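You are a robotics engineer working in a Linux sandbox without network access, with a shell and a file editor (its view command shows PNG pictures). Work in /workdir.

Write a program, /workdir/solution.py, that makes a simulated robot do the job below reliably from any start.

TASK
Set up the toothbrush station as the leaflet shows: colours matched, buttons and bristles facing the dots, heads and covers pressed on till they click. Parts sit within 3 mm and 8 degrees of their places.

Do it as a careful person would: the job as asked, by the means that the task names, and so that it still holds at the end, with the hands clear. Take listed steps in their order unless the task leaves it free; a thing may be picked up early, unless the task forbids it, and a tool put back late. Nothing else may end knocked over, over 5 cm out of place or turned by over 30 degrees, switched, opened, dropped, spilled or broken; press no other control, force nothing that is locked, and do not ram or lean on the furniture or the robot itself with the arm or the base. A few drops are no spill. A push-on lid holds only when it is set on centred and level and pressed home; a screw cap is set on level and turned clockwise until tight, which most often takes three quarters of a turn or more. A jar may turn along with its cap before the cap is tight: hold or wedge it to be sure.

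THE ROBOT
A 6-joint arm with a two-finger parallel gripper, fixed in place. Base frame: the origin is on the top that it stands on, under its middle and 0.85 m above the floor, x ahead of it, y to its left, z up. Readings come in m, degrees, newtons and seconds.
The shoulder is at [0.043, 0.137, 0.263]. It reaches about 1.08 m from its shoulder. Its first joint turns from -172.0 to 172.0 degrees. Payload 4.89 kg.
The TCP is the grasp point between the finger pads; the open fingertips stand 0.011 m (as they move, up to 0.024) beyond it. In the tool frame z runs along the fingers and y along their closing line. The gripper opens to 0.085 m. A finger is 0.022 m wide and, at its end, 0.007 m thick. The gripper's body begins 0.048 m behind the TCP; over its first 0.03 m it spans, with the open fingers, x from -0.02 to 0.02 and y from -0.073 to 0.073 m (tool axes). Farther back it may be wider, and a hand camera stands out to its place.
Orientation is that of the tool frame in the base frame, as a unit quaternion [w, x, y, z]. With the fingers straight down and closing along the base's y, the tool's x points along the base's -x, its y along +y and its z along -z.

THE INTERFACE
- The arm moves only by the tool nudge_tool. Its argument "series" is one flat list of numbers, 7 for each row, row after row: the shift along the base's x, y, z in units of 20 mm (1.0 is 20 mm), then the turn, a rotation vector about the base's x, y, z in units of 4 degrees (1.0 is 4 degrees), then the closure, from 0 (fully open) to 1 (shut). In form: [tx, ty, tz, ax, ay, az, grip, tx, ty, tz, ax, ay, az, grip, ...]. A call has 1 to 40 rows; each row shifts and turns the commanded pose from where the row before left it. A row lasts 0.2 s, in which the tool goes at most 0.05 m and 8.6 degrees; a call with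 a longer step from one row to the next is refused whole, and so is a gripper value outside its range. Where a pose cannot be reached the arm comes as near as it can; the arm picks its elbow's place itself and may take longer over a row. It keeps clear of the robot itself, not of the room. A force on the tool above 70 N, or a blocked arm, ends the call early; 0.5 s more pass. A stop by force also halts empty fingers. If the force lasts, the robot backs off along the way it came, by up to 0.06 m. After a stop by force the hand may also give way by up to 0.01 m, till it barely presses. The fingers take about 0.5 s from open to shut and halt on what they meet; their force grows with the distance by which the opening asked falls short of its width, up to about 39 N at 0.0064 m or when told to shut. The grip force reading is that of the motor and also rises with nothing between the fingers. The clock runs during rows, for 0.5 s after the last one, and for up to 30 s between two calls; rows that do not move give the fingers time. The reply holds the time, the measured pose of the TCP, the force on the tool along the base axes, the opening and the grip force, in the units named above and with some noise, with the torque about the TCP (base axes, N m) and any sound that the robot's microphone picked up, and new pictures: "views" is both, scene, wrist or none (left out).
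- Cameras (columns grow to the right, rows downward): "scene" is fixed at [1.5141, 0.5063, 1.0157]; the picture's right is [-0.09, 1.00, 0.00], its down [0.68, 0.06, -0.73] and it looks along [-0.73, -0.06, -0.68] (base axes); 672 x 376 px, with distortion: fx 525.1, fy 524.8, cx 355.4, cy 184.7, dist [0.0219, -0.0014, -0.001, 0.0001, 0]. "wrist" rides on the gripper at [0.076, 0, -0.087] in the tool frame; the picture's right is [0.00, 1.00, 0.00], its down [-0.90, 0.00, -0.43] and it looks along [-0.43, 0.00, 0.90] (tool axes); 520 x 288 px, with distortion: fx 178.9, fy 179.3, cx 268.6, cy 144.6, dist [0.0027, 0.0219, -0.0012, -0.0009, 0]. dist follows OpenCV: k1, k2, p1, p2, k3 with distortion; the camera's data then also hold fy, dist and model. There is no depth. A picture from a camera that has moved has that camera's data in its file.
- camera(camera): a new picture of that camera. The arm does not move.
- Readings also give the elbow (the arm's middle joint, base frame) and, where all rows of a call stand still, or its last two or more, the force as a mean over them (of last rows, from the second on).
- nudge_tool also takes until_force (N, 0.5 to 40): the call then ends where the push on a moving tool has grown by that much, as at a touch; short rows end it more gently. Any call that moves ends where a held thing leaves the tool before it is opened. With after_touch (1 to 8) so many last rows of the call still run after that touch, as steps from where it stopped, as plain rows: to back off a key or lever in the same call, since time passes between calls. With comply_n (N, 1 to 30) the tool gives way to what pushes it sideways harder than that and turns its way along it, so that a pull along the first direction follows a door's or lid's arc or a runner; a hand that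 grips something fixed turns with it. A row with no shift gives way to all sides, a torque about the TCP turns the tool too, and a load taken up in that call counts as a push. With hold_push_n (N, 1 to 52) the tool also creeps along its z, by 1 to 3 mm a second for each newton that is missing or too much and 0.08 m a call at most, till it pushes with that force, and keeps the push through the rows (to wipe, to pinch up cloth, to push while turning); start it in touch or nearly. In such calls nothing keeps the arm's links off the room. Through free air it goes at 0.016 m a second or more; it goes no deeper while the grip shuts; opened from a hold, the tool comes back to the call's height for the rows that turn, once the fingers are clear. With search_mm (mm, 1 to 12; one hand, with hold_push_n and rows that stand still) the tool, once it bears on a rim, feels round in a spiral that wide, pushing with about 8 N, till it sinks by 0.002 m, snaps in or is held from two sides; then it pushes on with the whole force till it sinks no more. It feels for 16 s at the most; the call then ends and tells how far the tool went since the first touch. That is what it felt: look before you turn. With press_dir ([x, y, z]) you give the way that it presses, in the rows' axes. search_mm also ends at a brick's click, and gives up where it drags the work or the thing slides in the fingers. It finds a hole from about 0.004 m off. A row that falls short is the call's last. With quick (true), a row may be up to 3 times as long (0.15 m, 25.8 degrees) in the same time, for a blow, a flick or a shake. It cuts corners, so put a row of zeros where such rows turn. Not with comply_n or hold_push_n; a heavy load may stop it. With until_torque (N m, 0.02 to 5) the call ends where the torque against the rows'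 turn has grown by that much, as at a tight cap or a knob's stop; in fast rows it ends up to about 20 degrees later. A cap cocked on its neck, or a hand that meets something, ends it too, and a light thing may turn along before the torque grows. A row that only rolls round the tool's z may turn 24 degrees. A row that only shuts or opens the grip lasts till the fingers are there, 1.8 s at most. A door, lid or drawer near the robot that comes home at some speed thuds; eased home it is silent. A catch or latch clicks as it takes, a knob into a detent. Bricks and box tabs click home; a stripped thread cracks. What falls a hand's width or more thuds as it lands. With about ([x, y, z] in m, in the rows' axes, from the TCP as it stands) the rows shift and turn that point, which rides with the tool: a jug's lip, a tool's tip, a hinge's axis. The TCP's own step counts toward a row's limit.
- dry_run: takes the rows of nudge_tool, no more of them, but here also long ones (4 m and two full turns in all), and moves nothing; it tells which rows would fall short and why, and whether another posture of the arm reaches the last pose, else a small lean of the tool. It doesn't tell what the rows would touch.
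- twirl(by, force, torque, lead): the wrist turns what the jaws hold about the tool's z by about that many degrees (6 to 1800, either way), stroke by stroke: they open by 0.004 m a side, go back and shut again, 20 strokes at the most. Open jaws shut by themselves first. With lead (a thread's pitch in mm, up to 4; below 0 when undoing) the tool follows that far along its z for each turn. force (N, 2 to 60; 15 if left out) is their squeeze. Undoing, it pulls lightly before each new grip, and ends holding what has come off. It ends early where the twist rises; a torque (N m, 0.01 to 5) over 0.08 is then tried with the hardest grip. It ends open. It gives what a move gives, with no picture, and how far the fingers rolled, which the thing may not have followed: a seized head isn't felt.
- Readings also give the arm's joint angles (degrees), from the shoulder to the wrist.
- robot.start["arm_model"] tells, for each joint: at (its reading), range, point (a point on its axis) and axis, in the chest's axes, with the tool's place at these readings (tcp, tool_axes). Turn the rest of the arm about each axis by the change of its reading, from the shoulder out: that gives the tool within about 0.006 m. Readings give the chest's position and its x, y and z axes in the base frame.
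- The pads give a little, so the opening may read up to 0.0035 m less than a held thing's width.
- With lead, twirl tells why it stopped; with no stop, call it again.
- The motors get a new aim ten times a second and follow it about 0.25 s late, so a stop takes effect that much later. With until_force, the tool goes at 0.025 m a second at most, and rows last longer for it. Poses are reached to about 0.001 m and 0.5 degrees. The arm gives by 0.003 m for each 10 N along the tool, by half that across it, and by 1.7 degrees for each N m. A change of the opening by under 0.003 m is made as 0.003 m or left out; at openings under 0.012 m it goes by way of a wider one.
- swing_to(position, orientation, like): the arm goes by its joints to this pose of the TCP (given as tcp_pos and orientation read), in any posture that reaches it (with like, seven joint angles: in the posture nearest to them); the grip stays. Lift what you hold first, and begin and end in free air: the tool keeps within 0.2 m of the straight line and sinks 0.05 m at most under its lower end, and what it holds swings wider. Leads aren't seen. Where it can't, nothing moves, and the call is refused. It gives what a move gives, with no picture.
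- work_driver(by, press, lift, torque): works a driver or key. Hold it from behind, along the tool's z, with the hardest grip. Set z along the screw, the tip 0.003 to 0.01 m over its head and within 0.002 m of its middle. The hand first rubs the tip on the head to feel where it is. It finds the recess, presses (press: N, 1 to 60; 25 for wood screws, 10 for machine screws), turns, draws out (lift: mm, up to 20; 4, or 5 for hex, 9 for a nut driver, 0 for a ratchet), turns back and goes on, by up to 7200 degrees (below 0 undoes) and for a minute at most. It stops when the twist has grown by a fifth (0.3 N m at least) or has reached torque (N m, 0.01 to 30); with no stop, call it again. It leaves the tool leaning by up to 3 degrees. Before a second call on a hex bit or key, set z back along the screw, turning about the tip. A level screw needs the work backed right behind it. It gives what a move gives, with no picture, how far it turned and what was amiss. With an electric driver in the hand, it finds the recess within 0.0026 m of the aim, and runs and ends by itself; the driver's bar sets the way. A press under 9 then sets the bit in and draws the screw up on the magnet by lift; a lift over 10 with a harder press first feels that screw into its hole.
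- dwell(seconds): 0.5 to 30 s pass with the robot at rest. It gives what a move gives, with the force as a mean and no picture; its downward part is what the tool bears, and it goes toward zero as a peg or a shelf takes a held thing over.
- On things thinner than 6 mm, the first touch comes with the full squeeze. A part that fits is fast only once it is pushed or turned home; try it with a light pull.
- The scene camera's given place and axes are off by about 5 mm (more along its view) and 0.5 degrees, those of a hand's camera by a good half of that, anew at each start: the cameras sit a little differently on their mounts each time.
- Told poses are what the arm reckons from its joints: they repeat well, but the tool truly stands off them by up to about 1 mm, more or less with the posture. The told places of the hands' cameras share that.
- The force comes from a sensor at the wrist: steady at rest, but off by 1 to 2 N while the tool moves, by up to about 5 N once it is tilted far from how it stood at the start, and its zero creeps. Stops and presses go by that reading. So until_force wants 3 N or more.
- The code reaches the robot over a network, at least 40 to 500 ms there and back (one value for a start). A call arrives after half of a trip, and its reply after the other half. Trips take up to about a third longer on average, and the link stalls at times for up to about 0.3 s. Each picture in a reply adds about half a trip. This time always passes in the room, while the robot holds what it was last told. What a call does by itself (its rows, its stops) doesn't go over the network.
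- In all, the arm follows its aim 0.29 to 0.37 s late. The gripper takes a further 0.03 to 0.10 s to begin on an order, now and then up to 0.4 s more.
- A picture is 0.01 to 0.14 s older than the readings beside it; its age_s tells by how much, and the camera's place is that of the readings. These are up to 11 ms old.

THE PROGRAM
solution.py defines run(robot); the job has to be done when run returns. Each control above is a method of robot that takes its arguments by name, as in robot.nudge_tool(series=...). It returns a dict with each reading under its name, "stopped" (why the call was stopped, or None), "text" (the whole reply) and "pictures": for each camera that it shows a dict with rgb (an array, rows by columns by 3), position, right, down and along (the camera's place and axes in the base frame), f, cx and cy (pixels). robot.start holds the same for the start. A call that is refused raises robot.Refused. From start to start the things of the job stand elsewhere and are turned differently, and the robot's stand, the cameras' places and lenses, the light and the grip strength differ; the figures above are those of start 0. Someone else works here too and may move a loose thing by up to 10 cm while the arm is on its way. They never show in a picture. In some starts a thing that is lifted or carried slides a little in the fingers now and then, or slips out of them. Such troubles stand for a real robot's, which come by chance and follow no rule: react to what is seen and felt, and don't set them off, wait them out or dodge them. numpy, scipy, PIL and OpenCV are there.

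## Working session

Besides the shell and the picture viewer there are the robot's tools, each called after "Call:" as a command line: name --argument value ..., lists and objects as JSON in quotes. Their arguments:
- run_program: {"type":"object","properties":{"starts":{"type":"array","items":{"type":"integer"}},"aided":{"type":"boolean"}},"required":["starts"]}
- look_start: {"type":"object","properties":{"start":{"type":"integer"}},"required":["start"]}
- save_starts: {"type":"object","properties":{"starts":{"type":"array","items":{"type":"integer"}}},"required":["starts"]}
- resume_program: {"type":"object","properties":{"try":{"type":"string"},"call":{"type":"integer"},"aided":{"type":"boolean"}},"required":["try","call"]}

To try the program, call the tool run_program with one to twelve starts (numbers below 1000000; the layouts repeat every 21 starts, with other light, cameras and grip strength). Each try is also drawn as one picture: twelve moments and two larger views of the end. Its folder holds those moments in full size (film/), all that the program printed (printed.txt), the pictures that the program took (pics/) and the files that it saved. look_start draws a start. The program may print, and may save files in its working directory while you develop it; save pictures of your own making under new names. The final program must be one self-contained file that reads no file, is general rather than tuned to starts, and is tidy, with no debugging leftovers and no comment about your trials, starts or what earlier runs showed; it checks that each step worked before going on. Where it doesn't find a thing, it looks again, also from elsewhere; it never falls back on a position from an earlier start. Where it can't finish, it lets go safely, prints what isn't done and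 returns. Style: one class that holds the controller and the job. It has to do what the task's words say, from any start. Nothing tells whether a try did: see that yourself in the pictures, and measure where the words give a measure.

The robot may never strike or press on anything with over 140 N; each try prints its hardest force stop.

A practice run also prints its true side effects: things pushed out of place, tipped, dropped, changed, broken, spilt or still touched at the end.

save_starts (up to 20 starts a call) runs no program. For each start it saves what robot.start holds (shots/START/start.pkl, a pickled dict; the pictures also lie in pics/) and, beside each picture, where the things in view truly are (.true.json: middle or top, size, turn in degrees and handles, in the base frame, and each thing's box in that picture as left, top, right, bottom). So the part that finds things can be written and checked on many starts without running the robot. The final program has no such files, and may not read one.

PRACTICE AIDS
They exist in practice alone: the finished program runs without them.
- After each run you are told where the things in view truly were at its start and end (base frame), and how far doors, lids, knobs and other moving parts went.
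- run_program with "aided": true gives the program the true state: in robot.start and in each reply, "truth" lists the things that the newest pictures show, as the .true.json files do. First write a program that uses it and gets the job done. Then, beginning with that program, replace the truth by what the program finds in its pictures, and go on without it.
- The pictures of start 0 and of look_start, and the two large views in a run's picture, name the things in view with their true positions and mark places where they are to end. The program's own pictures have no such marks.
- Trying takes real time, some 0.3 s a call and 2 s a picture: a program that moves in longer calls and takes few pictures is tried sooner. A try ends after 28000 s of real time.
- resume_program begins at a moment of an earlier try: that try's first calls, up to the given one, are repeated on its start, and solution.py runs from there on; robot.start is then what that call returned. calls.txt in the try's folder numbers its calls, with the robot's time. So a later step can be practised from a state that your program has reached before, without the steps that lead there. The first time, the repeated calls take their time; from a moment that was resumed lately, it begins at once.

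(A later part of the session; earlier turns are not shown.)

View /workdir/tmp/a.png

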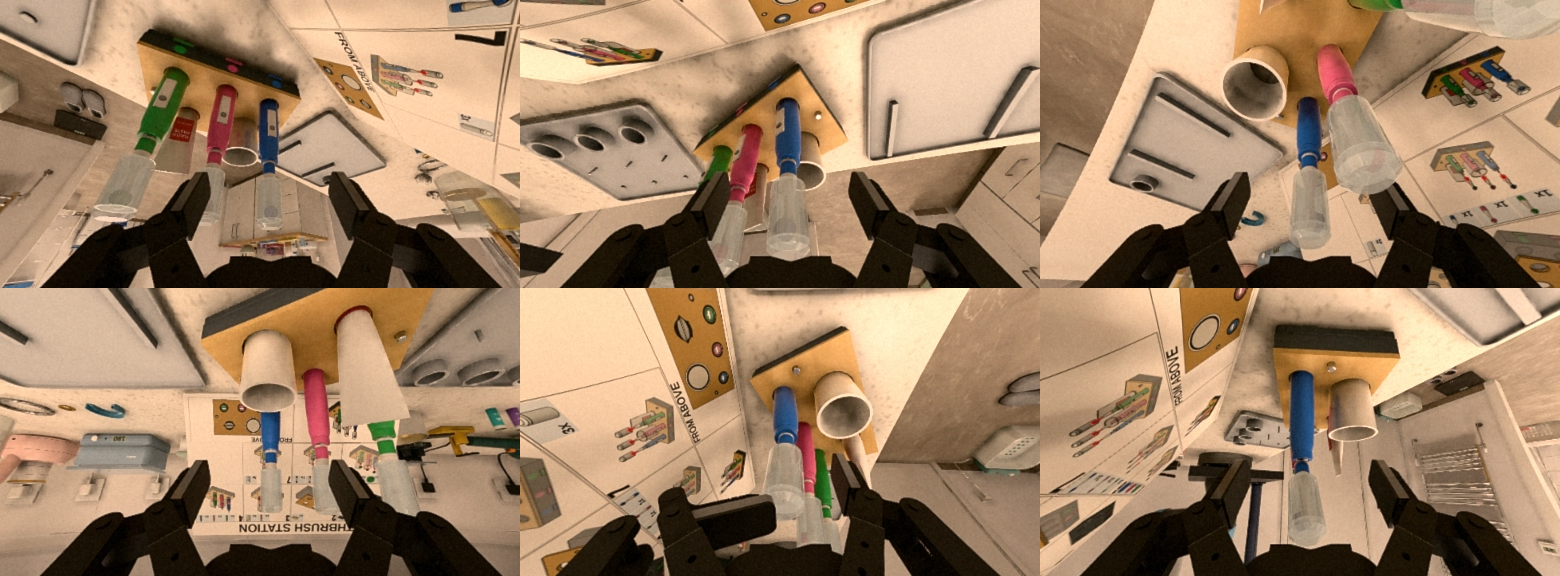

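```bash
cd /workdir && wc -l src/*.py && cat src/00_head.py
```

```text
  124 src/00_head.py
  338 src/10_arm.py
   40 src/20_look.py
  294 src/30_vision.py
  201 src/35_find.py
  339 src/40_hands.py
  215 src/50_see.py
  133 src/60_job.py
 1684 total
"""Sets up the toothbrush station as its leaflet shows."""
from itertools import chain, product
from types import SimpleNamespace

import cv2
import numpy as np
from scipy import ndimage
from scipy.spatial.transform import Rotation

UP = np.array([0.0, 0.0, 1.0])

# The robot's own foot, platform and post: middle, half sizes, is round.
STAND = [((0, 0, 0), (0.19, 0.19, 0.06), True), ((0.018, -0.045, 0), (0.143, 0.175, 0.105), False),
         ((-0.087, -0.165, 0.5), (0.045, 0.045, 0.5), True)]

# The most that the shoulder's and the elbow's angles may add up to before the forearm nears the platform.
FOLD = 203

# The dock and its deck plate, seen with the dots toward -y: wells and pins as (x, y, radius).
WELLS = {"blue handle": (-0.062, -0.0345, 0.014), "pink handle": (0.0, -0.0345, 0.014),
         "green handle": (0.062, -0.0345, 0.014), "cup": (-0.04, 0.0275, 0.026), "tube": (0.045, 0.0275, 0.015)}
PINS = [(-0.088, -0.004, 0.004), (0.088, -0.004, 0.004)]
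COLOURS = ("blue", "pink", "green")
ROUND = ("cup", "ring", "cover")
COVERS = ("first cover", "second cover", "third cover")
ORDER = ("plate", "cup", "tube", *(f"{colour} {kind}" for kind in ("handle", "ring", "head") for colour in COLOURS), *COVERS)

# The stretch of worktop that is searched, from the middle of the leaflet's foot: left, front, right, back.
BENCH = (-0.45, -0.28, 0.54, 0.17)

# Blocks (left, front, right, back, top) round the other things that stand behind that stretch.
CLUTTER = [(-0.55, 0.02, -0.21, 0.4, 0.16), (-0.55, 0.22, 0.8, 0.4, 0.22), (-0.8, 0.28, 0.8, 0.6, 1.2)]

# The leaflet's face from the middle of its foot, and the middle of the brown top view printed on it.
LEAFLET = np.eye(4)
LEAFLET[:3, :3] = Rotation.from_euler("x", 65, degrees=True).as_matrix()
LEAFLET_PANEL = (0.1045, 0.0425)

# Paints: hue (degrees) and least saturation in the plane of log R/G and log B/G, and the mix that shows their edges.
PAINTS = {"blue": (137, 0.8, (-0.6, -0.4, 1)), "pink": (29, 0.55, (0.8, -1, 0.2)), "green": (-147, 0.55, (-0.6, 1, -0.4)),
          "red": (-7, 0.7, (1, -0.5, -0.5)), "wood": (-68, 0.5, (0.7, 0.3, -1))}

# The room a thing takes: (from z, to z, half width, half depth or 0 if round, and x, y if off its middle).
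# The rack is the tray of the handles, heads and rings; the other tray holds the rest.
BULK = {
    "dock": [(0, 0.034, 0.1, 0.0625)] + [(0.034, 0.047, r, 0, x, y) for x, y, r in PINS],
    "leaflet": [(0, 0.002, 0.21, 0.001)],
    "rack": [(0, 0.006, 0.11, 0.1)] + [(0, 0.012, 0.002, 0.1, x, 0) for x in (-0.108, 0.108)]
            + [(0, 0.012, 0.11, 0.002, 0, y) for y in (-0.098, 0.098)]
            + [(0, top, r, 0, x, y) for x in (-0.07, 0, 0.07)
               for top, r, y in ((0.027, 0.018, 0.06), (0.019, 0.002, 0), (0.017, 0.0055, -0.06))],
    "tray": [(0, 0.006, 0.15, 0.105), (0, 0.022, 0.019, 0, 0.108, -0.05)]
            + [(0, 0.012, 0.002, 0.105, x, 0) for x in (-0.148, 0.148)]
            + [(0, 0.012, 0.15, 0.002, 0, y) for y in (-0.103, 0.103)]
            + [(0, 0.018, 0.012, 0.06, x, -0.035) for x in (-0.122, 0.038)],
    "plate": [(0, 0.006, 0.1, 0.0625)],
    "cup": [(0, 0.04, 0.0265, 0), (0.04, 0.085, 0.0285, 0)],
    "tube": [(0, 0.055, 0.015, 0), (0.055, 0.09, 0.018, 0.011), (0.09, 0.125, 0.0215, 0.006)],
    "handle": [(0, 0.112, 0.0132, 0), (0.112, 0.139, 0.005, 0)],
    "ring": [(0, 0.008, 0.01, 0)],
    "head": [(0, 0.064, 0.007, 0)],
    "cover": [(0, 0.047, 0.013, 0)],
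}

# Heights at which the plate may lie: on the worktop, on a tray, on that tray's battens, on the dock.
PLATE_RESTS = (0, 0.006, 0.018, 0.034)

# Where parts are held: (height, width there, turns about the part's axis, pitches from that axis).
# A head's band has ten flats; held across its corners it would roll in the fingers.
ANY_TURN = range(0, 360, 15)
HEAD_FLATS = range(0, 360, 36)
GRIPS = {
    "cup": [(0.066, 0.055, ANY_TURN, (0, 20, 35, 45, 55))],
    "tube": [(0.098, 0.014, (0, 180), (0, 15)), (0.066, (0.034, 0.024, 0.026), ANY_TURN, (35, 45, 55, 65))],
    "handle": [(0.102, 0.0245, ANY_TURN, (0, 15, 45, 55))],
    "ring": [(0.011, 0.02, ANY_TURN, (0, 15)), (0.004, 0.02, ANY_TURN, (45,))],
    "head": [(0.015, 0.0136, HEAD_FLATS, (0, 15, 45, 55))],
    "cover": [(0.032, 0.026, ANY_TURN, (0, 15, 30, 45, 55, 65))],
}

# Other places (height, width) at which a lying part may be held, and how much wider the fingers open to get round a part.
SPARE_GRIPS = {"cup": [(0.018, 0.051), (0.043, 0.053)], "tube": [(0.014, 0.028), (0.04, 0.029)], "ring": [],
               "handle": [(height, 0.026) for height in (0.015, 0.037, 0.06, 0.082)],
               "head": [(0.007, 0.0136), (0.03, 0.01), (0.043, 0.007)], "cover": [(0.014, 0.026)]}
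PLAYS = (0.014, 0.007)

# Seats: the part that carries it, its height there, how far above that it starts to engage and is surely caught,
# and the most pitch of the hand.
SEATS = {"plate": ("dock", 0.034, 0.013, 0.005, 0), "cup": ("dock", 0.014, 0.026, 0.012, 60),
         "tube": ("dock", 0.014, 0.026, 0.012, 70), "handle": ("dock", 0.014, 0.026, 0.012, 60),
         "ring": ("handle", 0.112, 0.028, 0.005, 20), "head": ("handle", 0.12, 0.02, 0.016, 20),
         "cover": ("handle", 0.1445, 0.04, 0.014, 20)}

# The parts that click on, with the forces tried in turn.
PRESSED = {"head": (42, 52), "cover": (26, 42, 52)}

# How far a head that is only set on its shaft stands above its seat.
HEAD_TRAVEL = 0.014

# Sideways offsets tried in turn when a part comes down on the rim of its seat.
FEELERS = [r * np.array([np.cos(a), np.sin(a), 0]) for r, n in ((0.0013, 5), (0.0026, 9)) for a in np.arange(n) * 4 * np.pi / n]


class Setback(Exception):
    """A step did not work out."""


class Station:
    def __init__(self, robot):
        self.robot = robot
        self.poses, self.fixtures, self.sounds = {}, {}, []
        self.done, self.clicked, self.lost, self.decoys, self.faith, self.tried = [], set(), set(), [], {}, []
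        self.held = self.grasp = self.in_hand = None
        self.calibrated, self.round = False, 0
        self.bench, self.mount, self.white, self.models = np.eye(4), np.eye(4), np.ones(3), {}
        self.read_arm()
        self.note(robot.start)
        self.aim, self.closure = self.tool, 0.0
        self.eye = np.linalg.inv(self.tool) @ self.view_of(robot.start["pictures"]["wrist"]).told

    @staticmethod
    def kind(name):
        return name.split()[-1]
```

```bash
cd /workdir && cat src/10_arm.py src/20_look.py
```

```text
    # ------------------------------------------------------------------ geometry

    @staticmethod
    def unit(v):
        v = np.asarray(v, float)
        return v / np.maximum(np.linalg.norm(v, axis=-1, keepdims=True), 1e-12)

    @staticmethod
    def pose(position=(0, 0, 0), rotation=np.eye(3)):
        """A 4x4 pose from a position and a rotation matrix."""
        T = np.eye(4)
        T[:3, :3], T[:3, 3] = rotation, position
        return T

    @staticmethod
    def spin(axis, degrees):
        return Rotation.from_rotvec(np.asarray(axis, float) * np.radians(degrees)).as_matrix()

    @staticmethod
    def moved(T, shift):
        T = T.copy()
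        T[..., :3, 3] += shift
        return T

    @staticmethod
    def apply(T, points):
        return np.asarray(points, float) @ T[:3, :3].T + T[:3, 3]

    @staticmethod
    def heading(T):
        return np.degrees(np.arctan2(T[1, 0], T[0, 0]))

    @staticmethod
    def bearing(v):
        return np.degrees(np.arctan2(v[1], v[0]))

    @staticmethod
    def tilt(T):
        return np.degrees(np.arccos(np.clip(T[2, 2], -1, 1)))

    @staticmethod
    def wrap(degrees):
        return (degrees + 180) % 360 - 180

    def upright(self, position, heading=0.0):
        return self.pose(position, self.spin(UP, heading))

    def hand(self, azimuth, lean=0.0, flip=False):
        """Tool rotation: fingers leaning toward the azimuth, camera behind them unless flipped."""
        R = self.spin(UP, azimuth) @ self.spin([0, 1, 0], 180 - lean)
        return R @ self.spin(UP, 180) if flip else R

    @staticmethod
    def tip(gap):
        """How far the fingertips stand beyond the TCP at an opening."""
        return np.sqrt(0.0572 ** 2 - (gap / 2 - 0.0055) ** 2) - 0.0326

    # ---------------------------------------------------------------- kinematics

    def read_arm(self):
        model = self.robot.start["arm_model"]
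        point, axis = np.array(model["point"]), np.array(model["axis"])
        across = lambda v: np.linalg.norm(v - axis[1] * (v @ axis[1]))
        self.hub = point[0] + np.round(self.robot.start["chest position"], 3)
        self.upper, self.fore = across(point[3] - point[1]), across(point[4] - point[3])
        self.side = (point[5] - point[0]) @ axis[1]
        self.neck = abs((point[6] - point[5]) @ axis[5])
        self.shank = (np.array(model["tcp"]) - point[5]) @ axis[6]
        self.limits = np.delete(np.array(model["range"]), 2, axis=0) + [3, -3]
        self.limits[[1, 2, 4]] = (-26, 120), (12, 158.3), (22, 135)
        self.fixtures["stand"] = [(self.pose(middle), np.array(half), is_round) for middle, half, is_round in STAND]

    def solve(self, T):
        """Joint angles (elbow up) of a stack of tool poses; NaN where out of range or folded up too far."""
        z = T[..., :3, 2]
        wrist = T[..., :3, 3] - self.shank * z - self.hub
        with np.errstate(invalid="ignore"):
            pan = np.arctan2(wrist[..., 1], wrist[..., 0]) - np.arcsin(
                self.side / np.hypot(wrist[..., 0], wrist[..., 1]))
            out = np.stack([np.cos(pan), np.sin(pan), 0 * pan], -1)
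            left = np.cross(UP, out)
            neck = self.unit(np.cross(z, left))
            end = wrist - self.neck * neck
            r, h = (end * out).sum(-1), end[..., 2]
            elbow = np.arccos((r * r + h * h - self.upper ** 2 - self.fore ** 2) / (2 * self.upper * self.fore))
            lift = np.arctan2(r, h) - np.arctan2(self.fore * np.sin(elbow), self.upper + self.fore * np.cos(elbow))
            pitch = np.arctan2(-neck[..., 2], (neck * out).sum(-1))
            roll = np.arctan2((T[..., :3, 1] * neck).sum(-1), -(T[..., :3, 0] * neck).sum(-1))
            q = np.degrees(np.stack([pan, lift, elbow, lift + elbow - pitch,
                                     np.arccos((z * left).sum(-1)), roll], -1))
            q[~((q >= self.limits[:, 0]) & (q <= self.limits[:, 1])).all(-1) | (q[..., 1] + q[..., 2] > FOLD)] = np.nan
        return q

    def forward(self, q):
        """Tool poses of a stack of joint angles, and the balls that fill the arm's links."""
        pan, lift, elbow, bend, yaw, roll = np.radians(q).T[..., None]
        out = np.hstack([np.cos(pan), np.sin(pan), 0 * pan])
        left = np.cross(UP, out)
        ray = lambda angle: np.sin(angle) * out + np.cos(angle) * UP
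        joint = self.hub + self.upper * ray(lift)
        end = joint + self.fore * ray(lift + elbow)
        neck = ray(lift + elbow - bend + np.pi / 2)
        z = np.cos(yaw) * left + np.sin(yaw) * np.cross(left, neck)
        x = -np.cos(roll) * neck - np.sin(roll) * np.cross(z, neck)
        wrist = end + self.side * left + self.neck * neck
        T = np.tile(np.eye(4), (len(q), 1, 1))
        T[:, :3] = np.stack([x, np.cross(z, x), z, wrist + self.shank * z], -1)
        links = [(self.hub + self.side * left, joint + self.side * left, 0.06, 8),
                 (joint + self.side * left, joint, 0.065, 3), (joint, end, 0.047, 10),
                 (end - 0.025 * left, end + 0.05 * left, 0.058, 3), (end + 0.09 * left, end + self.side * left, 0.044, 2),
                 (end + self.side * left - 0.025 * neck, wrist, 0.044, 4)]
        balls = [np.linspace(a, b, n, axis=1) for a, b, _, n in links]
        return T, np.concatenate(balls, 1), np.concatenate([[r] * n for _, _, r, n in links])

    # ----------------------------------------------------------------- clearance

    def hand_balls(self, gap):
        """Balls (x, y, z, radius in the tool frame) that fill the gripper and its camera."""
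        y, z = gap / 2, self.tip(gap)
        hinge = np.array([0, y + 0.024, z - 0.051, 0.012])
        crank = np.array([0, 0.056 + 0.07 * gap, -0.066 - 0.26 * gap, 0.012])
        finger = [[x, y + 0.0035, z - d, 0.0037] for x in (-0.0078, 0, 0.0078) for d in (0.0035, 0.012, 0.021, 0.03)]
        finger += [[0, y + 0.0075, z - d, 0.0068] for d in (0.012, 0.022, 0.032)]
        finger += [[x, y + 0.011, z - 0.046, 0.0115] for x in (-0.007, 0.007)]
        finger += [[x, y / 2 + 0.011, z / 2 - 0.06, 0.0105] for x in (-0.01, 0.01)]
        finger += list(np.linspace(hinge, crank, 4)) + [[0, 0.012, -0.072, 0.024], [0, 0.03, -0.088, 0.02]]
        body = [[0, 0, -d, 0.042] for d in (0.115, 0.145, 0.175, 0.205, 0.235, 0.265)]
        body += [[0.083, 0, -0.102, 0.026], [0.05, 0, -0.115, 0.016], [-0.043, 0, -0.105, 0.028]]
        return np.vstack([finger, np.array(finger) * [1, -1, 1, 1], body])

    def solids(self, skip=()):
        """What the hand must miss: (pose, half sizes, is round) of the fixtures and of the known parts."""
        found = [solid for name, group in self.fixtures.items() if name not in skip for solid in group]
        for name, T in self.poses.items():
            if name not in skip and name != self.held and name not in self.lost:
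                found += [(T @ self.pose([*(at or (0, 0)), (low + high) / 2]), np.array([x, y or x, (high - low) / 2]), not y)
                          for low, high, x, y, *at in BULK[self.kind(name)]]
        return found

    def distance(self, points, skip=()):
        """Distance from points to the nearest solid or the worktop."""
        flat = points.reshape(-1, 3)
        x, y, z = flat.T.copy()
        best = z.copy()
        for T, half, is_round in self.solids(skip):
            reach = np.abs(T[:3, :3]) @ half + 0.11
            near = np.flatnonzero((np.abs(x - T[0, 3]) < reach[0]) & (np.abs(y - T[1, 3]) < reach[1]) & (z < T[2, 3] + reach[2]))
            if not len(near):
                continue
            d = np.abs(T[:3, :3].T @ (flat[near] - T[:3, 3]).T)
            d = np.array([np.hypot(d[0], d[1]), d[2]]) - half[1:, None] if is_round else d - half[:, None]
            outside = np.sqrt((np.maximum(d, 0) ** 2).sum(0))
            best[near] = np.minimum(best[near], outside + np.minimum(d.max(0), 0))
        return best.reshape(points.shape[:-1])

    def clearance(self, q, gap, skip=(), load=None):
        """Free space round each ball of the hand, a load and the arm, at each set of joint angles."""
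        balls = self.hand_balls(gap) if load is None else np.vstack([self.hand_balls(gap), load])
        good = ~np.isnan(q).any(1)
        T, links, radii = self.forward(q[good])
        points = np.einsum("nij,kj->nki", T[:, :3, :3], balls[:, :3]) + T[:, None, :3, 3]
        free = np.full((len(q), len(balls) + len(radii)), -1.0)
        free[good] = self.distance(np.concatenate([points, links], 1), skip) - np.r_[balls[:, 3], radii + 0.008]
        shoulder = np.linalg.norm(points - links[:, :1], axis=2) - balls[:, 3] - 0.08
        free[good, :len(balls)] = np.minimum(free[good, :len(balls)], shoulder)
        return free

    def load(self):
        """Balls that fill the held part, in the tool frame."""
        if self.held is None:
            return None
        balls = []
        for low, high, x, y in BULK[self.kind(self.held)]:
            r = max(min(x, y or x, (high - low) / 2), 0.006)
            span = lambda a, b: np.linspace(a + r, b - r, max(1, int(np.ceil((b - a) / (1.6 * r)))))
            places = [(i, j) for i in span(-x, x) for j in span(-y, y)] if y else [(0, 0)]
            balls += [[i, j, k, r if y else x] for i, j in places for k in span(low, high)]
        balls = np.array(balls)
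        return np.c_[self.apply(self.in_hand, balls[:, :3]), balls[:, 3]]

    # -------------------------------------------------------------------- motion

    def note(self, reply):
        self.reading = reply
        w, x, y, z = reply["orientation"]
        self.tool = self.pose(reply["tcp_pos"], Rotation.from_quat([x, y, z, w]).as_matrix())
        self.gap = reply["finger_gap"]
        self.sounds += [line for line in reply["text"].splitlines() if line.startswith("heard")]
        return reply

    def follow(self, path, **options):
        """Command a list of tool poses, one row each; returns why the arm stopped early, or None."""
        path = [T for a, b in zip([self.aim] + path, path) for T in self.segment(a, b, 0.045, 8.2)]
        for first in range(0, len(path), 40):
            rows = []
            for T in path[first:first + 40]:
                turn = Rotation.from_matrix(T[:3, :3] @ self.aim[:3, :3].T).as_rotvec(degrees=True)
                rows += [*((T[:3, 3] - self.aim[:3, 3]) / 0.02), *(turn / 4), self.closure]
                self.aim = T
            reply = self.note(self.robot.nudge_tool(series=[round(float(v), 5) for v in rows], **options))
            stopped = reply["stopped"] or ("out of reach" if "out of reach" in reply["text"] else None)
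            if stopped or "hold_push_n" in options:
                self.aim = self.pose(self.tool[:3, 3], self.aim[:3, :3] if self.angle_to(self.aim) < 2 else self.tool[:3, :3])
                return stopped
        return None

    def angle_to(self, T):
        return Rotation.from_matrix(T[:3, :3] @ self.tool[:3, :3].T).magnitude() * 180 / np.pi

    def segment(self, start, goal, step, degrees=6):
        """Poses along a straight line, at most a step apart."""
        turn = Rotation.from_matrix(goal[:3, :3] @ start[:3, :3].T).as_rotvec()
        shift = goal[:3, 3] - start[:3, 3]
        n = max(1, int(np.ceil(max(np.linalg.norm(shift) / step, np.degrees(np.linalg.norm(turn)) / degrees) - 1e-6)))
        return [self.pose(start[:3, 3] + shift * k / n, Rotation.from_rotvec(turn * k / n).as_matrix() @ start[:3, :3])
                for k in range(1, n + 1)]

    def glide(self, goal, step=0.015, rest=0, **options):
        """Go straight to a pose and rest there for some rows."""
        return self.follow(self.segment(self.aim, goal, step) + [goal] * rest, **options)

    def shift(self, by, step=0.015, rest=0, **options):
        return self.glide(self.moved(self.aim, by), step, rest, **options)

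    def draw(self, by):
        """Move gently off a contact, and take up the aim anew where the hand comes to rest."""
        self.shift(by, 0.005, rest=2)
        self.aim = self.tool

    def settle(self, goal, out=UP, **options):
        """Come to rest exactly on a nearby pose: the arm follows a short last step best. Gives why it stopped early."""
        for _ in range(2):
            stopped = self.follow(self.segment(self.aim, self.moved(goal, 0.005 * out), 0.01) + [goal] * 5, **options)
            self.aim = self.tool
            if stopped or np.linalg.norm(self.tool[:3, 3] - goal[:3, 3]) < 0.0005 and self.angle_to(goal) < 0.5:
                return stopped
        return None

    def set_gap(self, gap):
        self.closure = float(np.clip(1 - gap / 0.085, 0, 1))
        self.follow([self.aim] * 2)

    def joints(self):
        return np.delete(np.array(self.reading["joint angles"], float), 2)

    def sweep(self, a, b, step=0.03, degrees=7.5):
        """Joint angles from a to b, so close that the tool makes at most one step between them."""
        T = self.forward(np.linspace(a, b, 13))[0]
        turns = Rotation.from_matrix(T[1:, :3, :3] @ T[:-1, :3, :3].transpose(0, 2, 1)).magnitude()
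        pace = max(np.linalg.norm(np.diff(T[:, :3, 3], axis=0), axis=1).max() / step,
                   np.degrees(turns.max()) / degrees, np.abs(b - a).max() / 12 / 9)
        return np.linspace(a, b, int(np.ceil(12 * pace)) + 1)

    def route(self, goal):
        """Joint angles of the corners of a clear way to a tool pose, or None."""
        here, there, load = self.joints(), self.solve(goal[None])[0], self.load()
        if np.isnan(there).any():
            return None
        room = lambda q: self.clearance(q, self.gap, load=load)
        ends = room(np.array([here, there]))
        ends = np.maximum(np.minimum(ends, 0.007), ends.min(1, keepdims=True))

        def clear(a, b):
            q = self.sweep(a, b, 0.012, 4)
            tool = self.forward(q)[0][:, :3, 3]
            need = 0.018
            for T, start in zip((self.tool, goal), ends):
                need = np.minimum(need, start - 0.002 + 0.15 * np.linalg.norm(tool - T[:3, 3], axis=1, keepdims=True))
            return (room(q) >= need).all()

        def escapes(q, T):
            inward = self.unit((self.hub - T[:3, 3]) * [1, 1, 0])
            front = -self.bench[:3, 1]
            shifts = [UP * h + side for h in (0.03, 0.07, 0.12, 0.18, 0.25)
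                      for side in (0, inward * h * 0.4, inward * h * 0.9, front * h * 0.5)]
            ways = self.solve(np.array([self.moved(T, s) for s in shifts + [-T[:3, 2] * d for d in (0.05, 0.12)]]))
            return [q] + [w for w in ways if not np.isnan(w).any() and abs(w[5] - q[5]) < 60 and clear(q, w)]

        if clear(here, there):
            return [here, there]
        ways = [[here, a, b, there] for a, b in product(escapes(here, self.tool), escapes(there, goal))]
        corners = self.forward(np.concatenate(ways))[0][:, :3, 3].reshape(-1, 4, 3)
        shortest = np.argsort(np.linalg.norm(np.diff(corners, axis=1), axis=2).sum(1))[:150]
        return next((ways[k] for k in shortest if clear(*ways[k][1:3])), None) or self.detour(here, there, clear)

    def detour(self, here, there, clear):
        """A winding way between two sets of joint angles, found by growing a tree of clear steps from each."""
        chance, trees = np.random.default_rng(len(self.tried)), ([[here]], [[there]])
        low, high = np.clip([np.minimum(here, there) - 45, np.maximum(here, there) + 45], *self.limits.T)
        nearest = lambda tree, q: min(tree, key=lambda way: np.linalg.norm((way[-1] - q) * [4, 4, 3, 2, 2, 1]))
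        for k in range(1200):
            tree, other, target = trees[k % 2], trees[1 - k % 2], chance.uniform(low, high)
            way = nearest(tree, target)
            step = way[-1] + (target - way[-1]) * chance.choice([0.05, 0.15, 0.4])
            if step[1] + step[2] < FOLD and clear(way[-1], step):
                tree.append(way + [step])
                rest = nearest(other, step)
                if clear(step, rest[-1]):
                    left, way = (tree[-1] + rest[::-1])[::-1 if k % 2 else 1], [here]
                    while len(left) > 1:
                        left = left[next((i for i in range(len(left) - 1, 1, -1) if clear(left[0], left[i])), 1):]
                        way.append(left[0])
                    return way
        return None

    def travel(self, goal, rest=2):
        """Go to a tool pose by a clear way; False if there is none."""
        way = self.route(goal)
        if way is None:
            return False
        path = []
        for a, b in zip(way, way[1:]):
            if np.abs(b - a).max() > 0.01:
                leg = list(self.forward(self.sweep(a, b))[0][1:])
                path += leg + leg[-1:]
        stopped = self.follow(path[:-1] + [goal] * (1 + rest))
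        if not stopped and np.linalg.norm(self.tool[:3, 3] - goal[:3, 3]) > 0.003:
            self.trace("ADRIFT", (self.tool - goal)[:3, 3] * 1000)
            self.aim = self.tool
            stopped = self.glide(goal, rest=rest)
        if stopped:
            raise Setback("the arm was stopped on its way: " + stopped)
        return True

    def retreat(self, gaps, height=0.0):
        """Draw the hand up or back, if need be, to above a height where it has room at all these openings."""
        here = self.aim
        outs = self.unit([UP, -here[:3, 2], UP + self.unit((self.hub - here[:3, 3]) * [1, 1, 0]), UP - 0.6 * self.bench[:3, 1]])
        ways = np.array([here] + [self.moved(here, d * out) for d in (0.02, 0.04, 0.07, 0.11, 0.16, 0.22, 0.3) for out in outs])
        room = np.min([self.clearance(self.solve(ways), gap, load=self.load()).min(1) for gap in gaps], 0)
        return any(k == 0 or self.travel(ways[k]) for k in np.flatnonzero((room > 0.01) & (ways[:, 2, 3] > height)))

    def reshape(self, gap):
        """Set the empty hand's opening where the fingers have room for that."""
        if abs(gap - self.gap) > 0.002:
            if not self.retreat(np.linspace(self.gap, gap, 4)):
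                raise Setback("the fingers have no room to move")
            self.set_gap(gap)

    # ------------------------------------------------------------------ pictures

    def snap(self):
        """A picture of the hand's camera, with what the hand was doing."""
        picture = self.robot.camera(camera="wrist")["pictures"]["wrist"]
        return self.view_of(picture)

    def view_of(self, picture):
        told = self.pose(picture["position"], Rotation.from_matrix(
            np.array([picture["right"], picture["down"], picture["along"]]).T).as_matrix())
        return SimpleNamespace(rgb=picture["rgb"], told=told, tool=self.tool, gap=self.gap, load=self.load(), maps={},
                               focal=np.array([picture["f"], picture["fy"]]), dist=picture["dist"],
                               centre=np.array([picture["cx"], picture["cy"]]))

    def look(self, target, count=2, spot=(0.02, 0, 0.06), skip=(), seen=(), leans=(0, 15, 30, 45, 60), prefer=None):
        """Pictures of a point from clear places on different sides; spot is where it lies in the tool frame."""
        eye = self.eye
        hands = np.array([self.hand(self.heading(self.bench) + azimuth, lean, flip) for azimuth in range(0, 360, 15)
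                          for lean in leans for flip in (False, True) if lean or not flip])
        scales = np.repeat([1, 1.25, 1.6, 2.1], len(hands))
        T = np.array([self.pose(target - R @ (eye[:3, 3] + k * (spot - eye[:3, 3])), R)
                      for R, k in zip(np.tile(hands, (4, 1, 1)), scales)])
        q = self.solve(T)
        eyes = (T @ eye)[:, :3, 3]
        sight = self.distance(np.linspace(target, eyes, 16, axis=1)[:, 1:], skip).min(1)
        usable = (self.clearance(q, self.gap, load=self.load()).min(1) > 0.014) & (eyes[:, 2] > target[2] + 0.03)
        rays = self.unit(eyes - target)
        base = 2 * (scales - 1) + (1 + T[:, 2, 2]) + 3 * (sight < 0.004) + (0 if prefer is None else prefer(rays))
        views = []
        while len(views) < count and usable.any():
            cost = base + np.abs(q - self.joints()).max(1) / 150
            for view in [*seen, *views]:
                apart = np.degrees(np.arccos(np.clip(rays @ self.unit(view.told[:3, 3] - target), -1, 1)))
                cost = cost + np.clip(42 - apart, 0, None) / 12
            best = np.argmin(np.where(usable, cost, np.inf))
            usable[best] = False
            if self.travel(T[best], rest=4):
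                views.append(self.snap())
        return views
```

```bash
cd /workdir && cat src/60_job.py
```

```text
    # -------------------------------------------------------------------- the job

    def run(self):
        try:
            self.persist(self.survey)
            for name in ORDER:
                if self.kind(name) == "handle" and not any(self.kind(part) == "handle" for part in self.done):
                    for cover in COVERS:
                        if self.tilt(self.poses[cover]) > 30:
                            self.persist(self.stand_up, cover)
                self.persist(self.install, name)
                self.done.append(name)
            self.persist(self.locate, "plate")
            for cover in COVERS:
                self.persist(self.true_up, self.carrier(cover), cover)
            self.persist(self.true_up, "tube", "tube")
        except (Setback, self.robot.Refused) as trouble:
            print("Stopped:", trouble)
        self.withdraw()
        left = [name for name in ORDER if name not in self.done]
        print("Not done: " + ", ".join(left) if left else "The toothbrush station is set up.")

    def persist(self, step, *part):
        """Repeat a step until it finds its work done, clearing up after each setback."""
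        setbacks, troubled = 0, False
        for self.round in range(16):
            try:
                if troubled:
                    self.recover()
                if troubled and self.calibrated:
                    self.reshape(0.085)
                    self.search()
                troubled = False
                if step(*part):
                    return
            except (Setback, self.robot.Refused) as trouble:
                self.trace("SETBACK", part, trouble)
                print("Setback:", trouble)
                setbacks, troubled = setbacks + 1, True
                if setbacks > 7:
                    break
        raise Setback("too many tries at the " + (part[0] if part else "survey of the bench"))

    def install(self, name):
        """Look at a part and, unless it is in its place, bring it one move nearer to that."""
        kind = self.kind(name)
        self.reshape(0.085)
        if SEATS[kind][0] != "dock" and self.off_seat(name)[0] > 0.015:
            self.recheck(name)
        views = self.locate(name)
        distance, turn = self.off_seat(name)
        if kind not in PRESSED and distance < 0.003 and turn < min(4 + self.round / 2, 6.5):
            return True
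        self.check_neighbours(name, views)
        options = self.plan_fitting(name, kind in ROUND)
        if not options and kind in ("handle", "tube"):
            options = self.plan_fitting(name, True)
        if options:
            grasp, end = options[0]
            self.take(name, grasp, views)
            self.insert(name, np.linalg.inv(self.seat(name)) @ end)
        else:
            self.restage(name, views)
        return name in self.clicked

    def stand_up(self, name):
        """Look at a part and, unless it stands upright, bring it one move nearer to that."""
        self.reshape(0.085)
        views = self.locate(name)
        if self.tilt(self.poses[name]) < 30:
            return True
        self.check_neighbours(name, views)
        self.restage(name, views)
        return False

    def true_up(self, name, hold):
        """Look at a part in its well and, unless it faces the dots, turn it so by what there is to hold."""
        self.reshape(0.085)
        fit = self.orient(name, self.poses[name], self.inspect(name))
        if fit.share < self.enough(name):
            raise Setback("the " + name + " is no longer where it was")
        self.poses[name] = fit.pose
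        turn = self.wrap(self.heading(self.poses["dock"]) - self.heading(fit.pose))
        if abs(turn) < min(4 + self.round / 2, 6):
            return True
        self.twist(hold, turn)
        return False

    def off_seat(self, name):
        """How far a part is from its place: distance and degrees."""
        off = np.linalg.inv(self.seat(name)) @ self.poses[name]
        return np.linalg.norm(off[:3, 3]), max(self.tilt(off), 0 if self.kind(name) in ROUND else abs(self.heading(off)))

    def restage(self, name, views):
        """Stand a part at a free spot, or else lay it there so that it can be stood up next."""
        spots = self.free_spots(name)
        standing = (option for spot in spots for option in self.plan_standing(name, self.poses[name], spot))
        laying = [(option, spot) for spot in spots for option in self.plan_laying(name, spot)[:12]]
        promising = (option for option, spot in laying if self.plan_standing(name, option[1], spot))
        for grasp, end in chain(standing, promising, (option for option, _ in laying)):
            self.take(name, grasp, views)
            return self.set_down(end)
        raise Setback("the hand can't get at the " + name)

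    def recover(self):
        """Set down what is still held, open the hand and draw it back."""
        if self.held and not self.holding():
            self.mislay()
        if self.held:
            self.park()
        else:
            self.set_gap(max(self.gap, self.grasp.opening if self.grasp else 0))
            self.shift(0.04 * UP, until_force=10)

    def mislay(self):
        """Guess where a part fell: back to where it came from, onto its seat, or else somewhere under the hand."""
        name, self.held = self.held, None
        under = (self.tool @ self.in_hand)[:3, 3] * [1, 1, 0]
        unpressed = self.moved(self.seat(name), HEAD_TRAVEL * UP * (self.kind(name) == "head"))
        places = [T for T in (self.grasp.source, unpressed) if np.linalg.norm(T[:2, 3] - under[:2]) < 0.012]
        self.poses[name] = places[0] if places else self.upright(under)
        if not places:
            self.lost.add(name)

    def withdraw(self):
        """End with the hand empty and clear of everything."""
        try:
            if self.held:
                self.recover()
            self.travel(self.pose(self.apply(self.bench, [-0.1, -0.2, 0.4]), self.hand(self.heading(self.bench) + 90)))
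        except (Setback, self.robot.Refused) as trouble:
            print("The hand could not be drawn back:", trouble)
```

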